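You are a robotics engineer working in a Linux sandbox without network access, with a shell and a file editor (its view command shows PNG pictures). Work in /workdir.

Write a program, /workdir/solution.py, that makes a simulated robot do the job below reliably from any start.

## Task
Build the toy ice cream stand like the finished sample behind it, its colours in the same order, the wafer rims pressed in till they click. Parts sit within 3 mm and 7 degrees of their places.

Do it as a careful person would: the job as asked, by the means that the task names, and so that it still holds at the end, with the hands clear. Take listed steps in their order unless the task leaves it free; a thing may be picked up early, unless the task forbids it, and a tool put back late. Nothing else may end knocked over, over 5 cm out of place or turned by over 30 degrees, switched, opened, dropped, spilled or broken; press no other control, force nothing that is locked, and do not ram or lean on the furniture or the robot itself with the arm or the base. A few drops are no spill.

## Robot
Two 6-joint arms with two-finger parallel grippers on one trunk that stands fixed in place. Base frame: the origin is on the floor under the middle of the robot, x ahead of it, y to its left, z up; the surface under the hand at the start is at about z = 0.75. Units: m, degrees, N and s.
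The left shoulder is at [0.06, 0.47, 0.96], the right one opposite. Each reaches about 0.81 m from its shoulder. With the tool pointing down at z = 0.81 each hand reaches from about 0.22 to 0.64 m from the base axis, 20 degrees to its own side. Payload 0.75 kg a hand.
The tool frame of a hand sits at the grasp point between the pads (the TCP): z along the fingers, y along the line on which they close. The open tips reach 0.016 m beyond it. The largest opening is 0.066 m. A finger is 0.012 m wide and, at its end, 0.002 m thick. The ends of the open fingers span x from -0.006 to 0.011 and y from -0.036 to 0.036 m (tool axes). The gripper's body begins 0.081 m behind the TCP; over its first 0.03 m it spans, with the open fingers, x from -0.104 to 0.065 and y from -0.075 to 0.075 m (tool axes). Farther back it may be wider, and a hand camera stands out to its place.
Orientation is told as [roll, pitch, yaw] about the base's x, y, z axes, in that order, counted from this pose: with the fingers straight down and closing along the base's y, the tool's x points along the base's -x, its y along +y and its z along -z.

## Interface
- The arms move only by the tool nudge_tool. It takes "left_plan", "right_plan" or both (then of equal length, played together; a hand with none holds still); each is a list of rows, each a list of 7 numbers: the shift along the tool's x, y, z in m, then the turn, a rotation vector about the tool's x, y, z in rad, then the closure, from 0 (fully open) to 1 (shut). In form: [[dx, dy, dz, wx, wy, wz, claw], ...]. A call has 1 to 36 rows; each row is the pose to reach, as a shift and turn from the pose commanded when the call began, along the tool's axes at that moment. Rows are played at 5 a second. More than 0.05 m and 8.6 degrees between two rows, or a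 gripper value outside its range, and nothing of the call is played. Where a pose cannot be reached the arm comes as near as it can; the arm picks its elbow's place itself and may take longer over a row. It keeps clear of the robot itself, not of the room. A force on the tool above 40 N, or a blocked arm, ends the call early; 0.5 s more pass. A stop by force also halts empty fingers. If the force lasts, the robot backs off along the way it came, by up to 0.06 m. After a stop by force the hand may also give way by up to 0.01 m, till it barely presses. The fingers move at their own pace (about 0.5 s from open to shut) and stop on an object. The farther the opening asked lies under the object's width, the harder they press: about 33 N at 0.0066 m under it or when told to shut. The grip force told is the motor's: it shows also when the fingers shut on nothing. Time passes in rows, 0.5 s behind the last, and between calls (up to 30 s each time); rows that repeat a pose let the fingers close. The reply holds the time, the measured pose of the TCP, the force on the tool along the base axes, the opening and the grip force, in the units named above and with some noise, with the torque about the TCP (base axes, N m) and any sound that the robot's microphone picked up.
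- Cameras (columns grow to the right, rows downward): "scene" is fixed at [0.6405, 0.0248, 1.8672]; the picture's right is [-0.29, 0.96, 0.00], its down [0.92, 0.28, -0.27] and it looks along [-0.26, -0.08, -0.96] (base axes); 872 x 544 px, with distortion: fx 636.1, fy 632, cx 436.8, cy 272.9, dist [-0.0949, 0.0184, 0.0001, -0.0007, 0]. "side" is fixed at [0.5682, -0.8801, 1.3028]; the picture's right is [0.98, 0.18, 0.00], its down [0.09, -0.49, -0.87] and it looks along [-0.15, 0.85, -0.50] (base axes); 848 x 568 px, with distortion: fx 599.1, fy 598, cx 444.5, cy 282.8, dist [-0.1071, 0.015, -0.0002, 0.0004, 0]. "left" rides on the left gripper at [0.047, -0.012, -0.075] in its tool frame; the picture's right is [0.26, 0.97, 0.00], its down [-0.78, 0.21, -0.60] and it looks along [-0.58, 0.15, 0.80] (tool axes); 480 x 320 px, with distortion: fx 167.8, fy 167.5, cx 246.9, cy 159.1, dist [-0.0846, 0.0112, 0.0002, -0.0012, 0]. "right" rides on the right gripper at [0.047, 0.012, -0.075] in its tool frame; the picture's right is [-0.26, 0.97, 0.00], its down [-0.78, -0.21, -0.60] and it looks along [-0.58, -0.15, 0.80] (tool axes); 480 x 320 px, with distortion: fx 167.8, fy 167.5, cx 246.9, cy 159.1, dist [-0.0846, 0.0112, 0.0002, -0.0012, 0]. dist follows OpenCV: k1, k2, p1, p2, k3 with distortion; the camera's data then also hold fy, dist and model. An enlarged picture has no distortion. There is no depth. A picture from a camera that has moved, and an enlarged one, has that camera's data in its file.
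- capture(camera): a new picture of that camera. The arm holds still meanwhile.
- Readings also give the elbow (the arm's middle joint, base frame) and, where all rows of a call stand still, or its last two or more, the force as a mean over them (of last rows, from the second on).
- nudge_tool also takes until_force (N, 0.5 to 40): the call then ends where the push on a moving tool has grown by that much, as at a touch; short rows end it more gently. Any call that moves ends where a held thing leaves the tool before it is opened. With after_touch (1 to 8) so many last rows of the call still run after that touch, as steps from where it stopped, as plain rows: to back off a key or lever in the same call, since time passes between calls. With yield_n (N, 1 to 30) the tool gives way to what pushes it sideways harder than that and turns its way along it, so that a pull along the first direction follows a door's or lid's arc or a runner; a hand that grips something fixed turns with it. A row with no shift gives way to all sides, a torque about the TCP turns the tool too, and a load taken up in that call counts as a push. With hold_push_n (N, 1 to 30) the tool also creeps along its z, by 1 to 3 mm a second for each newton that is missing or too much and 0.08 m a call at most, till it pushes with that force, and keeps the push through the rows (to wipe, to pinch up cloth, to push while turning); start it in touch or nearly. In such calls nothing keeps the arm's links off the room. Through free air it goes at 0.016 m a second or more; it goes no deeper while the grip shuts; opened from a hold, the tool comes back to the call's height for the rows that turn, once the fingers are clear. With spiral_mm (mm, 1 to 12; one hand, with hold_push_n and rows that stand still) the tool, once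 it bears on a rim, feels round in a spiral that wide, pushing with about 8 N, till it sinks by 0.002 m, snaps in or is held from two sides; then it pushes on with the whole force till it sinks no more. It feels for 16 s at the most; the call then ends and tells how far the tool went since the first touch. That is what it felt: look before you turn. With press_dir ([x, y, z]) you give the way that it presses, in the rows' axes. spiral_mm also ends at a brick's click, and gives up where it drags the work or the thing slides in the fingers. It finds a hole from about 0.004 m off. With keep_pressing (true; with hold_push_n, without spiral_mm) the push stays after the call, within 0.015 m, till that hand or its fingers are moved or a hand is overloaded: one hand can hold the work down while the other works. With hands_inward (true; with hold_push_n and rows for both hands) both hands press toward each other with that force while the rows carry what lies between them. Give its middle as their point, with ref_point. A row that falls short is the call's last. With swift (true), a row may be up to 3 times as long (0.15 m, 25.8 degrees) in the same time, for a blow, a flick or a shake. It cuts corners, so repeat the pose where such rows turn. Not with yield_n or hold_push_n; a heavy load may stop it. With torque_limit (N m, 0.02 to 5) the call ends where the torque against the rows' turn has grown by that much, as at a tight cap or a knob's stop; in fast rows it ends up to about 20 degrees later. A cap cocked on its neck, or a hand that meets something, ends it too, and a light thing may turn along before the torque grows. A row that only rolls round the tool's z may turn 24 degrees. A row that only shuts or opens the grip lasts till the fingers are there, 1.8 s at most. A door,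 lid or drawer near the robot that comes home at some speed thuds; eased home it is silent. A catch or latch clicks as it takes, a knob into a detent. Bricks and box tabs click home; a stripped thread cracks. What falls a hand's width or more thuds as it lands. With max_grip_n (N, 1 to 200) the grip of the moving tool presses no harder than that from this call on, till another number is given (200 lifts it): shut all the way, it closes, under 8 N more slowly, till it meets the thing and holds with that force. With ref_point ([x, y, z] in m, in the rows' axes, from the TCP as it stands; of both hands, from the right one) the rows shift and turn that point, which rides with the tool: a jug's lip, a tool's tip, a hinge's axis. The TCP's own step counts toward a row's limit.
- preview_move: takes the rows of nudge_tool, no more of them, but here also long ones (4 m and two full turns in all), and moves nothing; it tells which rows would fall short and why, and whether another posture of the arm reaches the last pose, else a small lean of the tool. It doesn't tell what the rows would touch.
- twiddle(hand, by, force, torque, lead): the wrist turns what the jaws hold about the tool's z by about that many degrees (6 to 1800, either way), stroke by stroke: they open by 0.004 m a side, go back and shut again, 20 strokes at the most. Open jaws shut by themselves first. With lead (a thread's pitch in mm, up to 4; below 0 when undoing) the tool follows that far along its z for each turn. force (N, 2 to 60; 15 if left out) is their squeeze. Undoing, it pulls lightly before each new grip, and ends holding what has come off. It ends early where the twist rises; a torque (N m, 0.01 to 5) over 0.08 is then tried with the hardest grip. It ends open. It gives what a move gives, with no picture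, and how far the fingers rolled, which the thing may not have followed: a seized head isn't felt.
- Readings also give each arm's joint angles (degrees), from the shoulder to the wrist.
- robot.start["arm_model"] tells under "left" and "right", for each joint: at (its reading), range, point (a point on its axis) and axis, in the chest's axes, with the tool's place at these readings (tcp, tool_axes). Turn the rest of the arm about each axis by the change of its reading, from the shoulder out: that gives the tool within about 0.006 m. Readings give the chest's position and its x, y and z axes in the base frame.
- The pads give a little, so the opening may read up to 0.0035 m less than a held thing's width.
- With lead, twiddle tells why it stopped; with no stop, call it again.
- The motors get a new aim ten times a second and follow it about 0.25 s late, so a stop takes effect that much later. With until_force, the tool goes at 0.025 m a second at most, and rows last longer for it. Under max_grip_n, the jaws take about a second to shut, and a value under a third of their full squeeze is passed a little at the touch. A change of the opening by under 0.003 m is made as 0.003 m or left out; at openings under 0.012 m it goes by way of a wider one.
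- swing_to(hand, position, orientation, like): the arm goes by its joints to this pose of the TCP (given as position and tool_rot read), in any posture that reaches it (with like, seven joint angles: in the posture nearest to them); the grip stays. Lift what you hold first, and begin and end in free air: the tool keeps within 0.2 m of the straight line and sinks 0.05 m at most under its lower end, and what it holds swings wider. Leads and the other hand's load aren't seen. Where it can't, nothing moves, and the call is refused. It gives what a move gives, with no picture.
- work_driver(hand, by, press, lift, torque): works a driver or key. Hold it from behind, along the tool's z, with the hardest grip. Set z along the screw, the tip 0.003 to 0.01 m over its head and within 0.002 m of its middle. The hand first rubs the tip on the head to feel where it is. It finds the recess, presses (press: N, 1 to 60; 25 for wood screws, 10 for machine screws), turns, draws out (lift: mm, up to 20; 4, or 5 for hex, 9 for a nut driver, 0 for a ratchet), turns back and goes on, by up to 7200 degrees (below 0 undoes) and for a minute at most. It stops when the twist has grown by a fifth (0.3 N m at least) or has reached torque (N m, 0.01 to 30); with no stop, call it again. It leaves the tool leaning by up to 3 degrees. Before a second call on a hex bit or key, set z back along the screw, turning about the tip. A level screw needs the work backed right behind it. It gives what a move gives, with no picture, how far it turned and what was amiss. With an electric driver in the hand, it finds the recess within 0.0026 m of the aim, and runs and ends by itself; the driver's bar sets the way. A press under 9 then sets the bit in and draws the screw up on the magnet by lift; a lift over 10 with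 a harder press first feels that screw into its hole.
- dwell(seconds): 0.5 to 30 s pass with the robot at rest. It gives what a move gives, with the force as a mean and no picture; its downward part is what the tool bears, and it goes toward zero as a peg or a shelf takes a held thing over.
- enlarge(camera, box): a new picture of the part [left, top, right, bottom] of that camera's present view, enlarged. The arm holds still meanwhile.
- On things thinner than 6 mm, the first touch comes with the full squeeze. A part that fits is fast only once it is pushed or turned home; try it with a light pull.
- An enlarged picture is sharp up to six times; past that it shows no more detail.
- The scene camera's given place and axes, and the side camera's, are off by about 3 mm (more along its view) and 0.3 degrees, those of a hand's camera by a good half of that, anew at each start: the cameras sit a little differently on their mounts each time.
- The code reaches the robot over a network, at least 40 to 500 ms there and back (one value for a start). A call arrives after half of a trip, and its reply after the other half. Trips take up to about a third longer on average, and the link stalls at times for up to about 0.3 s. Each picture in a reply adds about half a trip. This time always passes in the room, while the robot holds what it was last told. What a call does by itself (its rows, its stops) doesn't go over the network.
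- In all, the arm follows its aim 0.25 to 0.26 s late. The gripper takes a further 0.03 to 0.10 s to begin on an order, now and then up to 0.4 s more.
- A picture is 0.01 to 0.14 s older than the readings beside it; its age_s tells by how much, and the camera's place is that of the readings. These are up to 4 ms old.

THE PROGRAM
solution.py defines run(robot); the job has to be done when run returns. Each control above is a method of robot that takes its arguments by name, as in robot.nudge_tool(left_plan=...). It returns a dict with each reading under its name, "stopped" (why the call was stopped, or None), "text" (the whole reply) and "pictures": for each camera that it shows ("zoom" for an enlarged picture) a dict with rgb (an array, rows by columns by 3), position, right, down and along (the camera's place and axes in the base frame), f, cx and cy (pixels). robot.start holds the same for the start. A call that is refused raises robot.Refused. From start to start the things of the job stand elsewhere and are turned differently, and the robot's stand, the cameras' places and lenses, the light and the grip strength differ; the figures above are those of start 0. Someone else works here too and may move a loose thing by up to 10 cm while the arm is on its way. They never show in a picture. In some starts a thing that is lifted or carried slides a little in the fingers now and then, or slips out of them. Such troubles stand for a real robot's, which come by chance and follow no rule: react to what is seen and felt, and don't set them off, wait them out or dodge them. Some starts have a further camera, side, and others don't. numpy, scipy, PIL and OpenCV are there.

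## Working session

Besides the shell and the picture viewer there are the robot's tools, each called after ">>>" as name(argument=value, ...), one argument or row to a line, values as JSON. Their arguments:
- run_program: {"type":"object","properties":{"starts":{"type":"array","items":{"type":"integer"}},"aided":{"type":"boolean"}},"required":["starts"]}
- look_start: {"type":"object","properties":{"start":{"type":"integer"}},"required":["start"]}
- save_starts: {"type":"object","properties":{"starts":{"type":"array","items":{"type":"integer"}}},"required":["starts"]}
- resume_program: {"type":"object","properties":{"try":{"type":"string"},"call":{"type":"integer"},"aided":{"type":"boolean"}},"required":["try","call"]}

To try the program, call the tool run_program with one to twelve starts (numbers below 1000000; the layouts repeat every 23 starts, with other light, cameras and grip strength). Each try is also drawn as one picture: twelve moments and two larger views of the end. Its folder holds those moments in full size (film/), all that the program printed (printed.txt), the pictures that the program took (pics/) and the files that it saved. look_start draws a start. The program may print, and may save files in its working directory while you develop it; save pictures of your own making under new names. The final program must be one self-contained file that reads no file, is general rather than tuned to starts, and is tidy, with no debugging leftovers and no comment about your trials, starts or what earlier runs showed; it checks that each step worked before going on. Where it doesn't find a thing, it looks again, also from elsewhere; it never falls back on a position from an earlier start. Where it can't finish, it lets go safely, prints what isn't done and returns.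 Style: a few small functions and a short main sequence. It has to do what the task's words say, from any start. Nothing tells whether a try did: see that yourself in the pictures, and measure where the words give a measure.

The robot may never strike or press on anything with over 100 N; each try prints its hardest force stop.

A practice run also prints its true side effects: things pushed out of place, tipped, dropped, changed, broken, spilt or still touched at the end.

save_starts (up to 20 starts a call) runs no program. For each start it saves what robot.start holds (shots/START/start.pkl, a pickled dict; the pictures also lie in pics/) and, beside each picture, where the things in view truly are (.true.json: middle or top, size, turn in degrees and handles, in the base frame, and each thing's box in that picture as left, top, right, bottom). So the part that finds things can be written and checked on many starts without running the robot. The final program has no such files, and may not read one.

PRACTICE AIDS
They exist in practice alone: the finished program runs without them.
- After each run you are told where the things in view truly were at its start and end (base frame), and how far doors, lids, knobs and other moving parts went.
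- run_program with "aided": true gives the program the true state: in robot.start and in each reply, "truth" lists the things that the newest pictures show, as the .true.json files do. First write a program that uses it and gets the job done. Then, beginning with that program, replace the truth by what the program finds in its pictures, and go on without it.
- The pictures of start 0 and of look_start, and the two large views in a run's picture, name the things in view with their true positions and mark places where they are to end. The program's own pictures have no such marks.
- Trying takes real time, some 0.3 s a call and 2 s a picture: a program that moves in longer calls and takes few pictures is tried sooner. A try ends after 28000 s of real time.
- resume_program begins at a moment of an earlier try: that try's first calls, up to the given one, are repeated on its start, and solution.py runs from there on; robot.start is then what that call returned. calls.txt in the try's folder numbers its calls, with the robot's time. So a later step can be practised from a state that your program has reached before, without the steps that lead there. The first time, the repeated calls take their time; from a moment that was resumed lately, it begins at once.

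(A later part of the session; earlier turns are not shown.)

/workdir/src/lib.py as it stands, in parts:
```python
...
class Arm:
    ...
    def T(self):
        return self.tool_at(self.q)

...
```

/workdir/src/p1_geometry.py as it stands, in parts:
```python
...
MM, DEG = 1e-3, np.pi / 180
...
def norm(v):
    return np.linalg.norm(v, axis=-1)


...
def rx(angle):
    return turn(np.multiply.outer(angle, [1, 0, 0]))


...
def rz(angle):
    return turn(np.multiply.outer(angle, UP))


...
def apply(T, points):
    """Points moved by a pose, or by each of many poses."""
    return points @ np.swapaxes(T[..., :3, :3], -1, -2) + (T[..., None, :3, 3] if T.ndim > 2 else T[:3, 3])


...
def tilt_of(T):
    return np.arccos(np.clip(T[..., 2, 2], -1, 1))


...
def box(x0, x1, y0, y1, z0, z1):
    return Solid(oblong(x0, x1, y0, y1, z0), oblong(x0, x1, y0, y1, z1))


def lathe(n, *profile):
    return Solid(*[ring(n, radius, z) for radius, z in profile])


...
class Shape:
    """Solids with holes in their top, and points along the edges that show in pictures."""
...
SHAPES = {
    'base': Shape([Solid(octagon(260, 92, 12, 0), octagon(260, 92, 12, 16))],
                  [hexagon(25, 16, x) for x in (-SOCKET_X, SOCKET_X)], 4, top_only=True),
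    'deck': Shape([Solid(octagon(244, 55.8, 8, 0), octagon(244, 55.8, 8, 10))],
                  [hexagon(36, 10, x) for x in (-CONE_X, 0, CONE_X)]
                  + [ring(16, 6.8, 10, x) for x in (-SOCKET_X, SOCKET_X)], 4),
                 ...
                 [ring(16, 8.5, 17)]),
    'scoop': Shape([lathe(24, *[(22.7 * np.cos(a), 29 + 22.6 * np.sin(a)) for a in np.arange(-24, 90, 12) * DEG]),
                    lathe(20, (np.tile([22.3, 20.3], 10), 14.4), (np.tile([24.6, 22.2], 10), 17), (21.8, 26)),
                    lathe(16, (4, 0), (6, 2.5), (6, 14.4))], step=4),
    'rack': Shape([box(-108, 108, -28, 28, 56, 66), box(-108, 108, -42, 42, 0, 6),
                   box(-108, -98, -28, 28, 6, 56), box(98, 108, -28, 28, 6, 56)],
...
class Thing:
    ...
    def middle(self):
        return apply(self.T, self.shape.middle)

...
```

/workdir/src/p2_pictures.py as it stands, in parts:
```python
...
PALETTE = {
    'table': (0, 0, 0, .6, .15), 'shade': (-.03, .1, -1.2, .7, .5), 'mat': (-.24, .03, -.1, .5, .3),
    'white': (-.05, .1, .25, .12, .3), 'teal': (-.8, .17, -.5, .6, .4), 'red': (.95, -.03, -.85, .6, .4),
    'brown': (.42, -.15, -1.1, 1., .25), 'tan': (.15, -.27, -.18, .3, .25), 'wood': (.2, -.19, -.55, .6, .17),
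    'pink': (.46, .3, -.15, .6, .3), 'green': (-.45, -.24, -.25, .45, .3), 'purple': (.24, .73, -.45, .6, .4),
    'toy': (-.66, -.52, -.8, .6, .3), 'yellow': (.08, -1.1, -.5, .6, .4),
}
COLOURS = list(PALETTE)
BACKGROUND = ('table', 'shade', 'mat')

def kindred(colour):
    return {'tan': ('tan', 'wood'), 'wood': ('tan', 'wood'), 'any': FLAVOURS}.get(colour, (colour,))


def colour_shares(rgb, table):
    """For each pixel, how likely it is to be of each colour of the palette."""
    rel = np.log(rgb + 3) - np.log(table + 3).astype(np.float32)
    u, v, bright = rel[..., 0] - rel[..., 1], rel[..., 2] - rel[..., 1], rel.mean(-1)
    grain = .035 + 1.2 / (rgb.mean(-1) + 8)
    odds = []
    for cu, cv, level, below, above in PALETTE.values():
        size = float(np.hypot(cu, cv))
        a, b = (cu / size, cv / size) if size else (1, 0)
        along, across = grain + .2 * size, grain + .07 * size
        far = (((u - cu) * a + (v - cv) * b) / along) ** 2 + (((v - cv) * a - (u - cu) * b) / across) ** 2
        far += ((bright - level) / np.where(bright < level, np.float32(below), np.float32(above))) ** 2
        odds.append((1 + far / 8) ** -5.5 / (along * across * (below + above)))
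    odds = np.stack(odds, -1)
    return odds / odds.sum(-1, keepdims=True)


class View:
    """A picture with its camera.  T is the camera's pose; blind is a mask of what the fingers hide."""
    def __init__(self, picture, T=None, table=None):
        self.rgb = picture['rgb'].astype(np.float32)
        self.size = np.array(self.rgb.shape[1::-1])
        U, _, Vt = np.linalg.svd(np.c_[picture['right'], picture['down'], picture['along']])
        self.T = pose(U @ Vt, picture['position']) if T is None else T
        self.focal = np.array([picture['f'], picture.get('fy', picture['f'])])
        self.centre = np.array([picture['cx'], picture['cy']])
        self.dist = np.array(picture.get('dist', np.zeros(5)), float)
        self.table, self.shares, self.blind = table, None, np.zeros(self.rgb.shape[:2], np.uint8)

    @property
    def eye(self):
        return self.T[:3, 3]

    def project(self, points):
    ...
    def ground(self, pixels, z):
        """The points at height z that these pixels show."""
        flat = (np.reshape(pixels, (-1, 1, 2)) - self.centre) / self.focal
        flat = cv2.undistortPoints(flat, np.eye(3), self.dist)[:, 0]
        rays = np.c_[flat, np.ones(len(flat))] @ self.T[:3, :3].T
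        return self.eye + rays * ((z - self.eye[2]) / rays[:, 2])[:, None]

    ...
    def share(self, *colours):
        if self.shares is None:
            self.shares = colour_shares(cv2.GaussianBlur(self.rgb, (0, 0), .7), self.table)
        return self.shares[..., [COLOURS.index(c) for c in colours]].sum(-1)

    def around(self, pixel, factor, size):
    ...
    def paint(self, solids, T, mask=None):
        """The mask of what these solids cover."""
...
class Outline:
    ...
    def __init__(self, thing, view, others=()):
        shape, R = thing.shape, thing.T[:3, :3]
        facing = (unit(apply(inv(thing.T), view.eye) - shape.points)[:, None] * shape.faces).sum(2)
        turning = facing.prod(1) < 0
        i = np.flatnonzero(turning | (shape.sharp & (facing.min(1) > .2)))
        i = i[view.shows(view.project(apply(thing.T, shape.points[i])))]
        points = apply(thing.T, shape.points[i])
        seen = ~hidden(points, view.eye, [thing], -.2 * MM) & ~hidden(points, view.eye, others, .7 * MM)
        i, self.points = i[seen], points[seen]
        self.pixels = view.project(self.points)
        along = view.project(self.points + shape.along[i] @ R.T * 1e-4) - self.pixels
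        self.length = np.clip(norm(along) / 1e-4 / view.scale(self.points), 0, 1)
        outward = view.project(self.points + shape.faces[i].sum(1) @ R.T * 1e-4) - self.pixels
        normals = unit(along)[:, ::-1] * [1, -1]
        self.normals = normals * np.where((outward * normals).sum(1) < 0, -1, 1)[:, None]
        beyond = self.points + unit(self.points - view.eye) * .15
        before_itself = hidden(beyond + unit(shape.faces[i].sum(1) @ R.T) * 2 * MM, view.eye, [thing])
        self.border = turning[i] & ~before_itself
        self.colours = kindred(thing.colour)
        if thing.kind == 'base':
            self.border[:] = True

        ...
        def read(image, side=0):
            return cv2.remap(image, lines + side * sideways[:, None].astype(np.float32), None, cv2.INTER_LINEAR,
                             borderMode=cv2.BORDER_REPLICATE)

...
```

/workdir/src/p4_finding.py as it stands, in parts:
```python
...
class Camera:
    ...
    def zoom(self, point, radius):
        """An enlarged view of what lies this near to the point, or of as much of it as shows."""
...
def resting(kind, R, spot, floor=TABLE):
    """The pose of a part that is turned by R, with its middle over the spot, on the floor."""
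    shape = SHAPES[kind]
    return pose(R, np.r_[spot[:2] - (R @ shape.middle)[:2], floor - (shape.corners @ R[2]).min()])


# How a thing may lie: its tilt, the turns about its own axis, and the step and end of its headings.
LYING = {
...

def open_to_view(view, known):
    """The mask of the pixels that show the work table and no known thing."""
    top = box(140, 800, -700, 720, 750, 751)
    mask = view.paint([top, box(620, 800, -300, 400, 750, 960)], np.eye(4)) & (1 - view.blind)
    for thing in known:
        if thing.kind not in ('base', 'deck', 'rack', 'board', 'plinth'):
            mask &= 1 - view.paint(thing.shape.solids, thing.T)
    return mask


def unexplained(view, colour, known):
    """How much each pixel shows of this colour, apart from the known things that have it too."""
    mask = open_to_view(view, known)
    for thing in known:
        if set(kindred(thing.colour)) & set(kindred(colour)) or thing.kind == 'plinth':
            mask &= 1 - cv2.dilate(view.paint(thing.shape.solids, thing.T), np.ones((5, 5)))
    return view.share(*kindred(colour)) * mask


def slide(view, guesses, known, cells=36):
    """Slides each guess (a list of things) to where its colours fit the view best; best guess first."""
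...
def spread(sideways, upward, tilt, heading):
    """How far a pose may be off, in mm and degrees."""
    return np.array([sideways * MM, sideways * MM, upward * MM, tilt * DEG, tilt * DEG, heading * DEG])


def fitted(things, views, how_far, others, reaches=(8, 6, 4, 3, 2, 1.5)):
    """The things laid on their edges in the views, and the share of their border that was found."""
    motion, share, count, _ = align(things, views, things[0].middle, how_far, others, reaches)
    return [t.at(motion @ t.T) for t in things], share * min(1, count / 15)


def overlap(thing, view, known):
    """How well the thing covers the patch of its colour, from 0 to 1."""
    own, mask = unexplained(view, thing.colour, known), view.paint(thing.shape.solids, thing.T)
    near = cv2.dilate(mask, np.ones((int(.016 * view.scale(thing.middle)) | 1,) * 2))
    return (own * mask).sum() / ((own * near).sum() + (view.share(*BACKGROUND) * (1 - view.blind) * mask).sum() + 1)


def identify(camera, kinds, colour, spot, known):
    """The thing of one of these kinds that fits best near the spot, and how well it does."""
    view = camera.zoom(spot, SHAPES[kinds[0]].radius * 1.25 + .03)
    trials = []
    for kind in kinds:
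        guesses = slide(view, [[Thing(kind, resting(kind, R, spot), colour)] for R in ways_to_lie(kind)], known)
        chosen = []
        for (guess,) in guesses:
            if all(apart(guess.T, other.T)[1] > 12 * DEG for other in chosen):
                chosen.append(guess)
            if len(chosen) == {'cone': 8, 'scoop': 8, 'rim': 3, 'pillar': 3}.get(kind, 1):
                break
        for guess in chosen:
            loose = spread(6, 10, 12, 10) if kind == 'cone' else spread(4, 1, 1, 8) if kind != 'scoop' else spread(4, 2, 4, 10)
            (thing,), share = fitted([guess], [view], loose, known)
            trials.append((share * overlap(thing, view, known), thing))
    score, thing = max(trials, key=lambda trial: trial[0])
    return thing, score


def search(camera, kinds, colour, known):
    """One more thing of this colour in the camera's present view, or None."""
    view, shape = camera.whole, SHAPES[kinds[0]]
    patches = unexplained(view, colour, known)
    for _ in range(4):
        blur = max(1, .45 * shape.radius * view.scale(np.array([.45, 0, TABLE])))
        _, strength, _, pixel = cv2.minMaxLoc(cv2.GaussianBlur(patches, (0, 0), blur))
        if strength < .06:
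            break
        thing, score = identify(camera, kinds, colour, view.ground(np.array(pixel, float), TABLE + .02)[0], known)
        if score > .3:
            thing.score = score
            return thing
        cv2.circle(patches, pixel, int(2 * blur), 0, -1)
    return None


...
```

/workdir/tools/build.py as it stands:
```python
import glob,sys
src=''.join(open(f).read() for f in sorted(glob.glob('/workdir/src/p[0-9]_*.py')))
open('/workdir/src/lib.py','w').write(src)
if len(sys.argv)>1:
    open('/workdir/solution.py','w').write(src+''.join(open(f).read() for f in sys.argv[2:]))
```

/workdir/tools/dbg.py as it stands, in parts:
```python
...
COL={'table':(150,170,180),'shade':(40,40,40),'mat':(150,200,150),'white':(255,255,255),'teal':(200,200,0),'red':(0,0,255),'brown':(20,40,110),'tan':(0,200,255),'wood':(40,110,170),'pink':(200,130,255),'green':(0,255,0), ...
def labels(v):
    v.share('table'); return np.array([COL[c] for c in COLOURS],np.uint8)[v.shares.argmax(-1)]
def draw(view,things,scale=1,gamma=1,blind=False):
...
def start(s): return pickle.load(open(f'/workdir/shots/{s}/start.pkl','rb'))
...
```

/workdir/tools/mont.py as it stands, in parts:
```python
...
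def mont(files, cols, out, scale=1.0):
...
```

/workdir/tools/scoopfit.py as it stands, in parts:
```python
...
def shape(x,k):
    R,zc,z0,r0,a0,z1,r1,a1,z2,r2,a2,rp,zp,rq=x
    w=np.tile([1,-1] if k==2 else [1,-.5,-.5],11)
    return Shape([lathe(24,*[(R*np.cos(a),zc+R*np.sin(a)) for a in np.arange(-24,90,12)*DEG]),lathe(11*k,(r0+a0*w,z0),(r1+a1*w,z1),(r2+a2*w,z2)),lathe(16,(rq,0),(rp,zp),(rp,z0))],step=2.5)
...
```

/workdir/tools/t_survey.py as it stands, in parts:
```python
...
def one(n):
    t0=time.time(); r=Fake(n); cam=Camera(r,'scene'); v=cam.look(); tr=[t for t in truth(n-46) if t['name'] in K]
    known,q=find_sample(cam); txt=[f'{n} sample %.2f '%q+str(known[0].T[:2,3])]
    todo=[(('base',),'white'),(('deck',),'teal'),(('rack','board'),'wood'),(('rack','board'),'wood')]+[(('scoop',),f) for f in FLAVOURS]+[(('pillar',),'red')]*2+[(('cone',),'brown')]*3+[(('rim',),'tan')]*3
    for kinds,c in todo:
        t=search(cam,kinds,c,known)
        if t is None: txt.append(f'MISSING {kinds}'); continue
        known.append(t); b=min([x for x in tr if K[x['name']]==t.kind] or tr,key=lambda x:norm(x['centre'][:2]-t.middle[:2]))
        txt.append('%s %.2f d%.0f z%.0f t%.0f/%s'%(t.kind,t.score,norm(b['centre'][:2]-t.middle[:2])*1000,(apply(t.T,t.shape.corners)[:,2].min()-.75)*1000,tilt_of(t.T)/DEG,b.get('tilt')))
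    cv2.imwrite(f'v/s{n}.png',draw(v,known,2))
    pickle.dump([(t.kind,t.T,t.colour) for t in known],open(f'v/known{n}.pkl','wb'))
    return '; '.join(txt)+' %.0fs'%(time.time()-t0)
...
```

View /workdir/v/a.png

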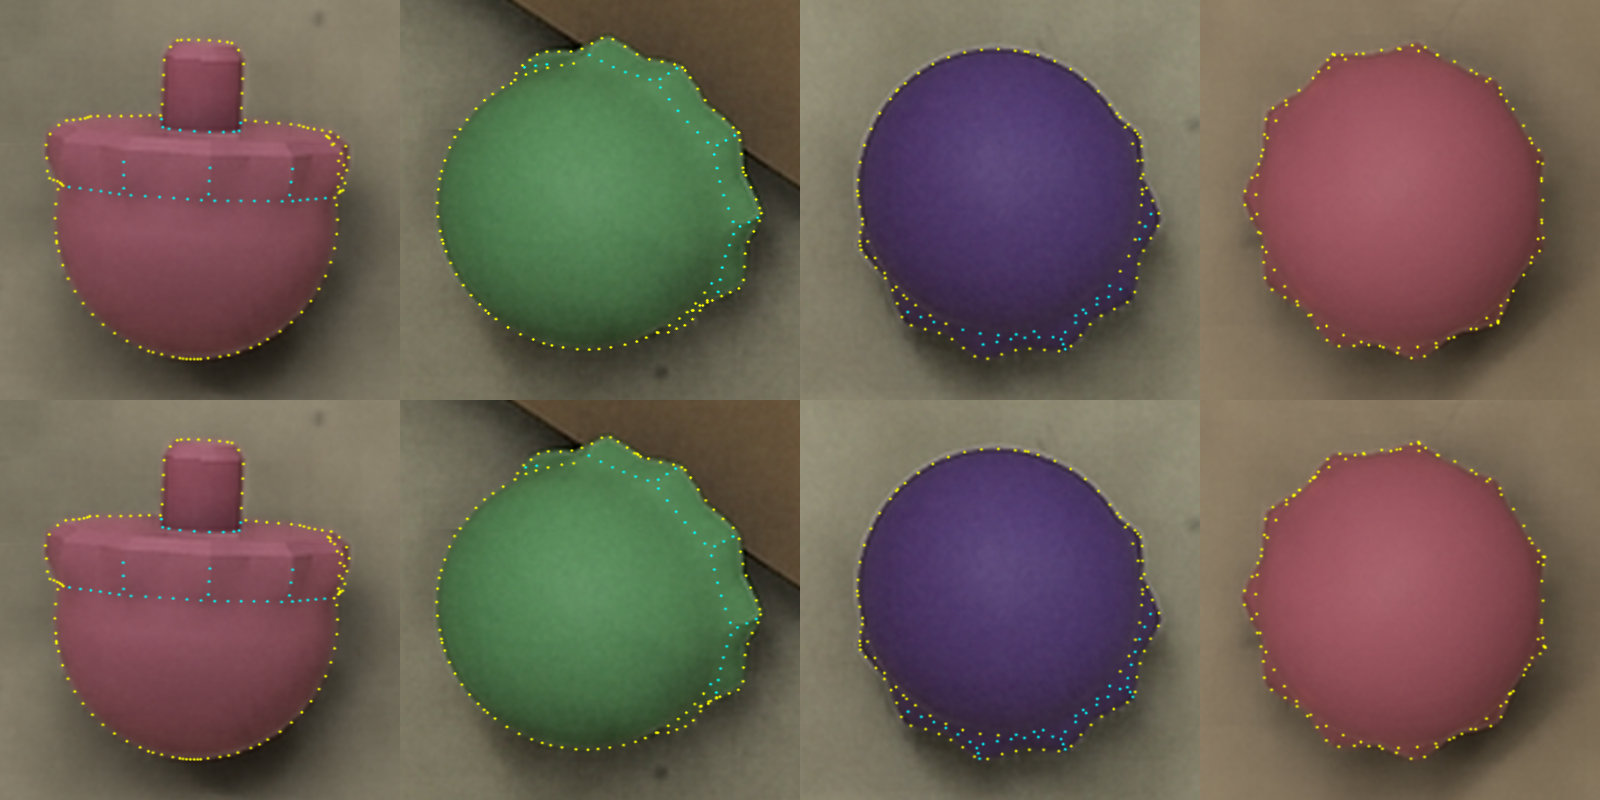

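```bash
cd /workdir && python - <<'EOF'
p='/workdir/src/p1_geometry.py'; s=open(p).read()
a=s.index("    'scoop': Shape("); b=s.index("    'rack': Shape(")
s=s[:a]+'''    'scoop': Shape([lathe(24, *[(22.85 * np.cos(a), 28.9 + 22.85 * np.sin(a)) for a in np.arange(-24, 90, 12) * DEG]),
                    lathe(22, *[(np.tile([r + tooth, r - tooth], 11), z)
                                for r, tooth, z in ((21.1, 1, 14.05), (23.5, 1.15, 17), (23.3, .8, 23), (22, 0, 26))]),
                    lathe(16, (4.55, 0), (6.35, 2), (6.35, 14.05))], step=3),
'''+s[b:]
open(p,'w').write(s)
p='/workdir/src/p2_pictures.py'; s=open(p).read()
s=s.replace("self.colours = kindred(thing.colour)\n","self.colours = ('red', 'brown') if thing.colour == 'red' else kindred(thing.colour)\n")
open(p,'w').write(s)
p='/workdir/src/p4_finding.py'; s=open(p).read()
a=s.index("# How a thing may lie"); b=s.index("def open_to_view")
s=s[:a]+'''# How a thing may lie: its tilt, its turns about its own axis, the step and end of its headings, how likely it is.
FLAT = [(0, [0], 3, 180, 1)]
LYING = {
    'base': FLAT, 'deck': FLAT, 'rack': FLAT, 'board': FLAT,
    'pillar': [(0, [0], 10, 60, 1), (90, [0], 10, 360, .95)],
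    'cone': [(71.7, [0], 10, 360, 1), (180, [0], 10, 60, .95), (0, [0], 10, 60, .85),
             (50, [0, 30], 20, 360, .95), (90, [0, 30], 20, 360, .9)],
    'rim': [(0, [0], 6, 60, 1), (180, [0], 6, 60, .85), (90, [0], 15, 360, .85)],
    'scoop': [(0, [0], 5, 33, 1), (38, [0, 11, 22], 15, 360, .85), (116, [0, 11, 22], 15, 360, .75)],
}


'''+s[b:]
a=s.index("def identify"); b=s.index("def search")
s=s[:a]+'''def identify(camera, kinds, colour, spot, known):
    """The thing of one of these kinds that fits best near the spot, and how well it does."""
    view = camera.zoom(spot, SHAPES[kinds[0]].radius * 1.25 + .03)
    trials = []
    for kind in kinds:
        for tilt, rolls, step, end, odds in LYING[kind]:
            guesses = [[Thing(kind, resting(kind, rz(heading * DEG) @ rx(tilt * DEG) @ rz(roll * DEG), spot), colour)]
                       for roll in rolls for heading in range(0, end, step)]
            leeway = spread(6, 10, 12, 10) if kind == 'cone' else spread(4, 1.5, 2 if tilt else .05, 10)
            for guess in slide(view, guesses, known)[:3 if kind in ('cone', 'scoop') else 1]:
                (thing,), share = fitted(guess, [view], leeway, known)
                trials.append((odds * share * overlap(thing, view, known), thing))
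    score, thing = max(trials, key=lambda trial: trial[0])
    thing.view = view
    return thing, score


'''+s[b:]
s=s.replace('''    own, mask = unexplained(view, thing.colour, known), view.paint(thing.shape.solids, thing.T)
''','''    own, mask = unexplained(view, thing.colour, known), view.paint(thing.shape.solids, thing.T)
    for hole in thing.shape.holes * (thing.kind == 'deck'):
        cv2.fillConvexPoly(mask, np.round(view.project(apply(thing.T, hole))).astype(np.int32), 0)
''')
s=s.replace('''def unexplained(view, colour, known):
    """How much each pixel shows of this colour, apart from the known things that have it too."""
    mask''','''def unexplained(view, colour, known):
    """How much each pixel shows of this colour, apart from the known things that have it too."""
    key = colour, *(thing.T.tobytes() for thing in known)
    if key in view.memory:
        return view.memory[key]
    mask''').replace('''    return view.share(*kindred(colour)) * mask
''','''    return view.memory.setdefault(key, view.share(*kindred(colour)) * mask)
''').replace("patches = unexplained(view, colour, known)\n","patches = unexplained(view, colour, known).copy()\n")
open(p,'w').write(s)
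p='/workdir/src/p2_pictures.py'; s=open(p).read()
s=s.replace('''        self.table, self.shares, self.blind = table, None, np.zeros(self.rgb.shape[:2], np.uint8)
''','''        self.table, self.blind, self.memory = table, np.zeros(self.rgb.shape[:2], np.uint8), {}
''').replace('''        if self.shares is None:
            self.shares = colour_shares(cv2.GaussianBlur(self.rgb, (0, 0), .7), self.table)
        return self.shares[..., [COLOURS.index(c) for c in colours]].sum(-1)
''','''        """How likely each pixel is to be of one of these colours."""
        if 'shares' not in self.memory:
            self.memory['shares'] = colour_shares(cv2.GaussianBlur(self.rgb, (0, 0), .7), self.table)
        if colours not in self.memory:
            self.memory[colours] = sum(self.memory['shares'][colour] for colour in colours)
        return self.memory[colours]
''').replace('''    odds = []
    for cu, cv, level, below, above in PALETTE.values():''','''    odds = {}
    for name, (cu, cv, level, below, above) in PALETTE.items():''').replace('''        odds.append((1 + far / 8) ** -5.5 / (along * across * (below + above)))
    odds = np.stack(odds, -1)
    return odds / odds.sum(-1, keepdims=True)''','''        odds[name] = (1 + far / 8) ** -5.5 / (along * across * (below + above))
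    total = sum(odds.values())
    return {name: share / total for name, share in odds.items()}''').replace("COLOURS = list(PALETTE)\n","")
open(p,'w').write(s)
p='/workdir/tools/dbg.py'; s=open(p).read()
s=s.replace("v.share('table'); return np.array([COL[c] for c in COLOURS],np.uint8)[v.shares.argmax(-1)]","return np.array([COL[c] for c in PALETTE],np.uint8)[np.argmax([v.share(c) for c in PALETTE],0)]")
open(p,'w').write(s)
p='/workdir/tools/t_survey.py'; s=open(p).read()
s=s.replace("""        txt.append('%s %.2f d%.0f z%.0f t%.0f/%s'%(t.kind,t.score,norm(b['centre'][:2]-t.middle[:2])*1000,(apply(t.T,t.shape.corners)[:,2].min()-.75)*1000,tilt_of(t.T)/DEG,b.get('tilt')))
""","""        bad=norm(b['centre'][:2]-t.middle[:2])>.015 or abs(tilt_of(t.T)/DEG-b.get('tilt',0))>5
        txt.append('%s%.0f'%(t.kind[:2],t.score*100)+(' !d%.0f t%.0f/%s'%(norm(b['centre'][:2]-t.middle[:2])*1000,tilt_of(t.T)/DEG,b.get('tilt')) if bad else ''))
        if t.kind in('base','deck','rack','board'):
            u=fitted([t],[t.view],spread(10,20,.001,3),known[:-1],(3,2,1.5,1.5))[0][0]; dz.append((u.T[2,3]-.75)*1000)
        if t.kind!='cone' and not bad: pairs.append((t.view.ground(t.view.project(t.middle),b['centre'][2])[0][:2] if t.kind in ('rim','base','deck','board','rack','pillar') else t.middle[:2],b['centre'][:2]))
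""").replace("    for kinds,c in todo:","    dz=[];pairs=[]\n    for kinds,c in todo:").replace("    cv2.imwrite(","""    A,B=np.array(pairs).transpose(1,0,2)@[1,1j]; k=np.polyfit(A,B,1)[0]; txt.append('DZ %s true %.1f'%(np.round(dz,1),(1-abs(k))*(v.eye[2]-.75)*1000))
    cv2.imwrite(""")
open(p,'w').write(s)
EOF
python tools/build.py; export OMP_NUM_THREADS=1 OPENBLAS_NUM_THREADS=1; python tools/t_survey.py
```

```text
46 sample 0.71 [ 0.7 -0. ]; ba87; de50; ra74; bo89; sc51; sc52; sc72; pi91; pi100; co97; co89; co95; ri92; ri88; ri87; DZ [4.1 5.5 9.2 8. ] true 7.9 13s
47 sample 0.72 [0.74 0.05]; ba88; de57; ra93; bo95; sc79; sc51; sc49; pi72; pi82; co98; co82; co84; ri85; ri85; ri94; DZ [-5.  -2.4  5.2 -6. ] true -2.6 10s
48 sample 0.74 [ 0.76 -0.05]; ba87; de85; ra87; bo97; sc64; sc60; sc79; pi74; pi74; co93; co96; co89; ri83; ri88; ri89; DZ [-3.6 -5.4  4.6  1.6] true -2.0 9s
49 sample 0.65 [0.75 0.06]; ba85; de45; ra76; bo96; sc39; sc61; sc74; pi89; pi69; co88; co92; co82; ri88; ri83; ri88; DZ [3.2 4.2 7.9 1.9] true 6.1 9s
50 sample 0.71 [0.75 0.05]; ba77; de82; ra85; bo93; sc73; sc81; sc77; pi87; pi64; co97; co96; co94; ri90; ri89; ri86; DZ [ 0.5 -7.7  5.4  3.6] true 0.7 10s
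51 sample 0.66 [0.75 0.05]; ba87; de70; ra50; bo82; sc65; sc75; sc59; pi74; pi52; co74 !d8 t101/45; co79; co73; ri86; ri91; ri95; DZ [-6.3 -5.8 -5.2 -1.7] true -4.6 8s
52 sample 0.67 [0.75 0.05]; ba87; de67; ra74; bo96; sc81; sc70; sc73; pi95; pi87; co97; co88; co95; ri93; ri74; ri86; DZ [2.8 3.5 7.9 1.8] true 4.6 10s
53 sample 0.78 [0.7 0.1]; ba78; de64; ra67; bo97 !d137 t0/0; sc62; sc61; sc70; pi82; pi85; co79; co95; co96; ri92; ri96; ri95; DZ [-5.  -2.9 -1.4 -1.4] true -2.4 8s
54 sample 0.74 [0.75 0.16]; ba78; de84; ra67; bo97; sc78; sc83; sc84; pi99; pi99; co97; co97; co94; ri90; ri91; ri94; DZ [-6.4 -3.   1.9 -3.8] true -4.1 11s
55 sample 0.65 [ 0.75 -0.05]; ba78; de82; ra91; bo81; sc71; sc53; sc68; pi78; pi78; co98; co96; co96; ri93; ri72; ri93; DZ [ 4.8  3.6 10.   6.9] true 5.9 11s
56 sample 0.73 [ 0.75 -0.05]; ba88; de84; ra65; bo96; sc65; sc63; sc84; pi91; pi75; co91; co95; co81; ri90; ri90; ri92; DZ [-0.9 -2.5  5.5  1.1] true 1.0 10s
57 sample 0.73 [0.8 0. ]; ba67; de76; ra41 !d108 t0/72; bo96; sc76; sc66; sc68; pi92; pi66; co93; co95; co94; ri95; ri81; ri88; DZ [-2.  -3.7  1.4  0.5] true -0.0 12s
```

```bash
cd /workdir
python - <<'EOF'
import sys; sys.path[:0]=['/workdir/tools']
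from fake import *
ims=[]
for s,c in ((0,'side'),(3,'side'),(0,'scene'),(2,'scene')):
    v=View(start(s)['pictures'][c]); im=np.ascontiguousarray((255*(v.rgb[...,::-1]/255)**.6).astype(np.uint8))
    for e in box(-200,175,-620,620,750,830).edges:
        cv2.polylines(im,[v.project(np.linspace(e[0],e[1],30)).astype(np.int32)],False,(0,0,255),1)
    ims.append(cv2.resize(im,(800,510)))
mont(ims,2,'v/a.png')
EOF
```

```text
(no output)
```

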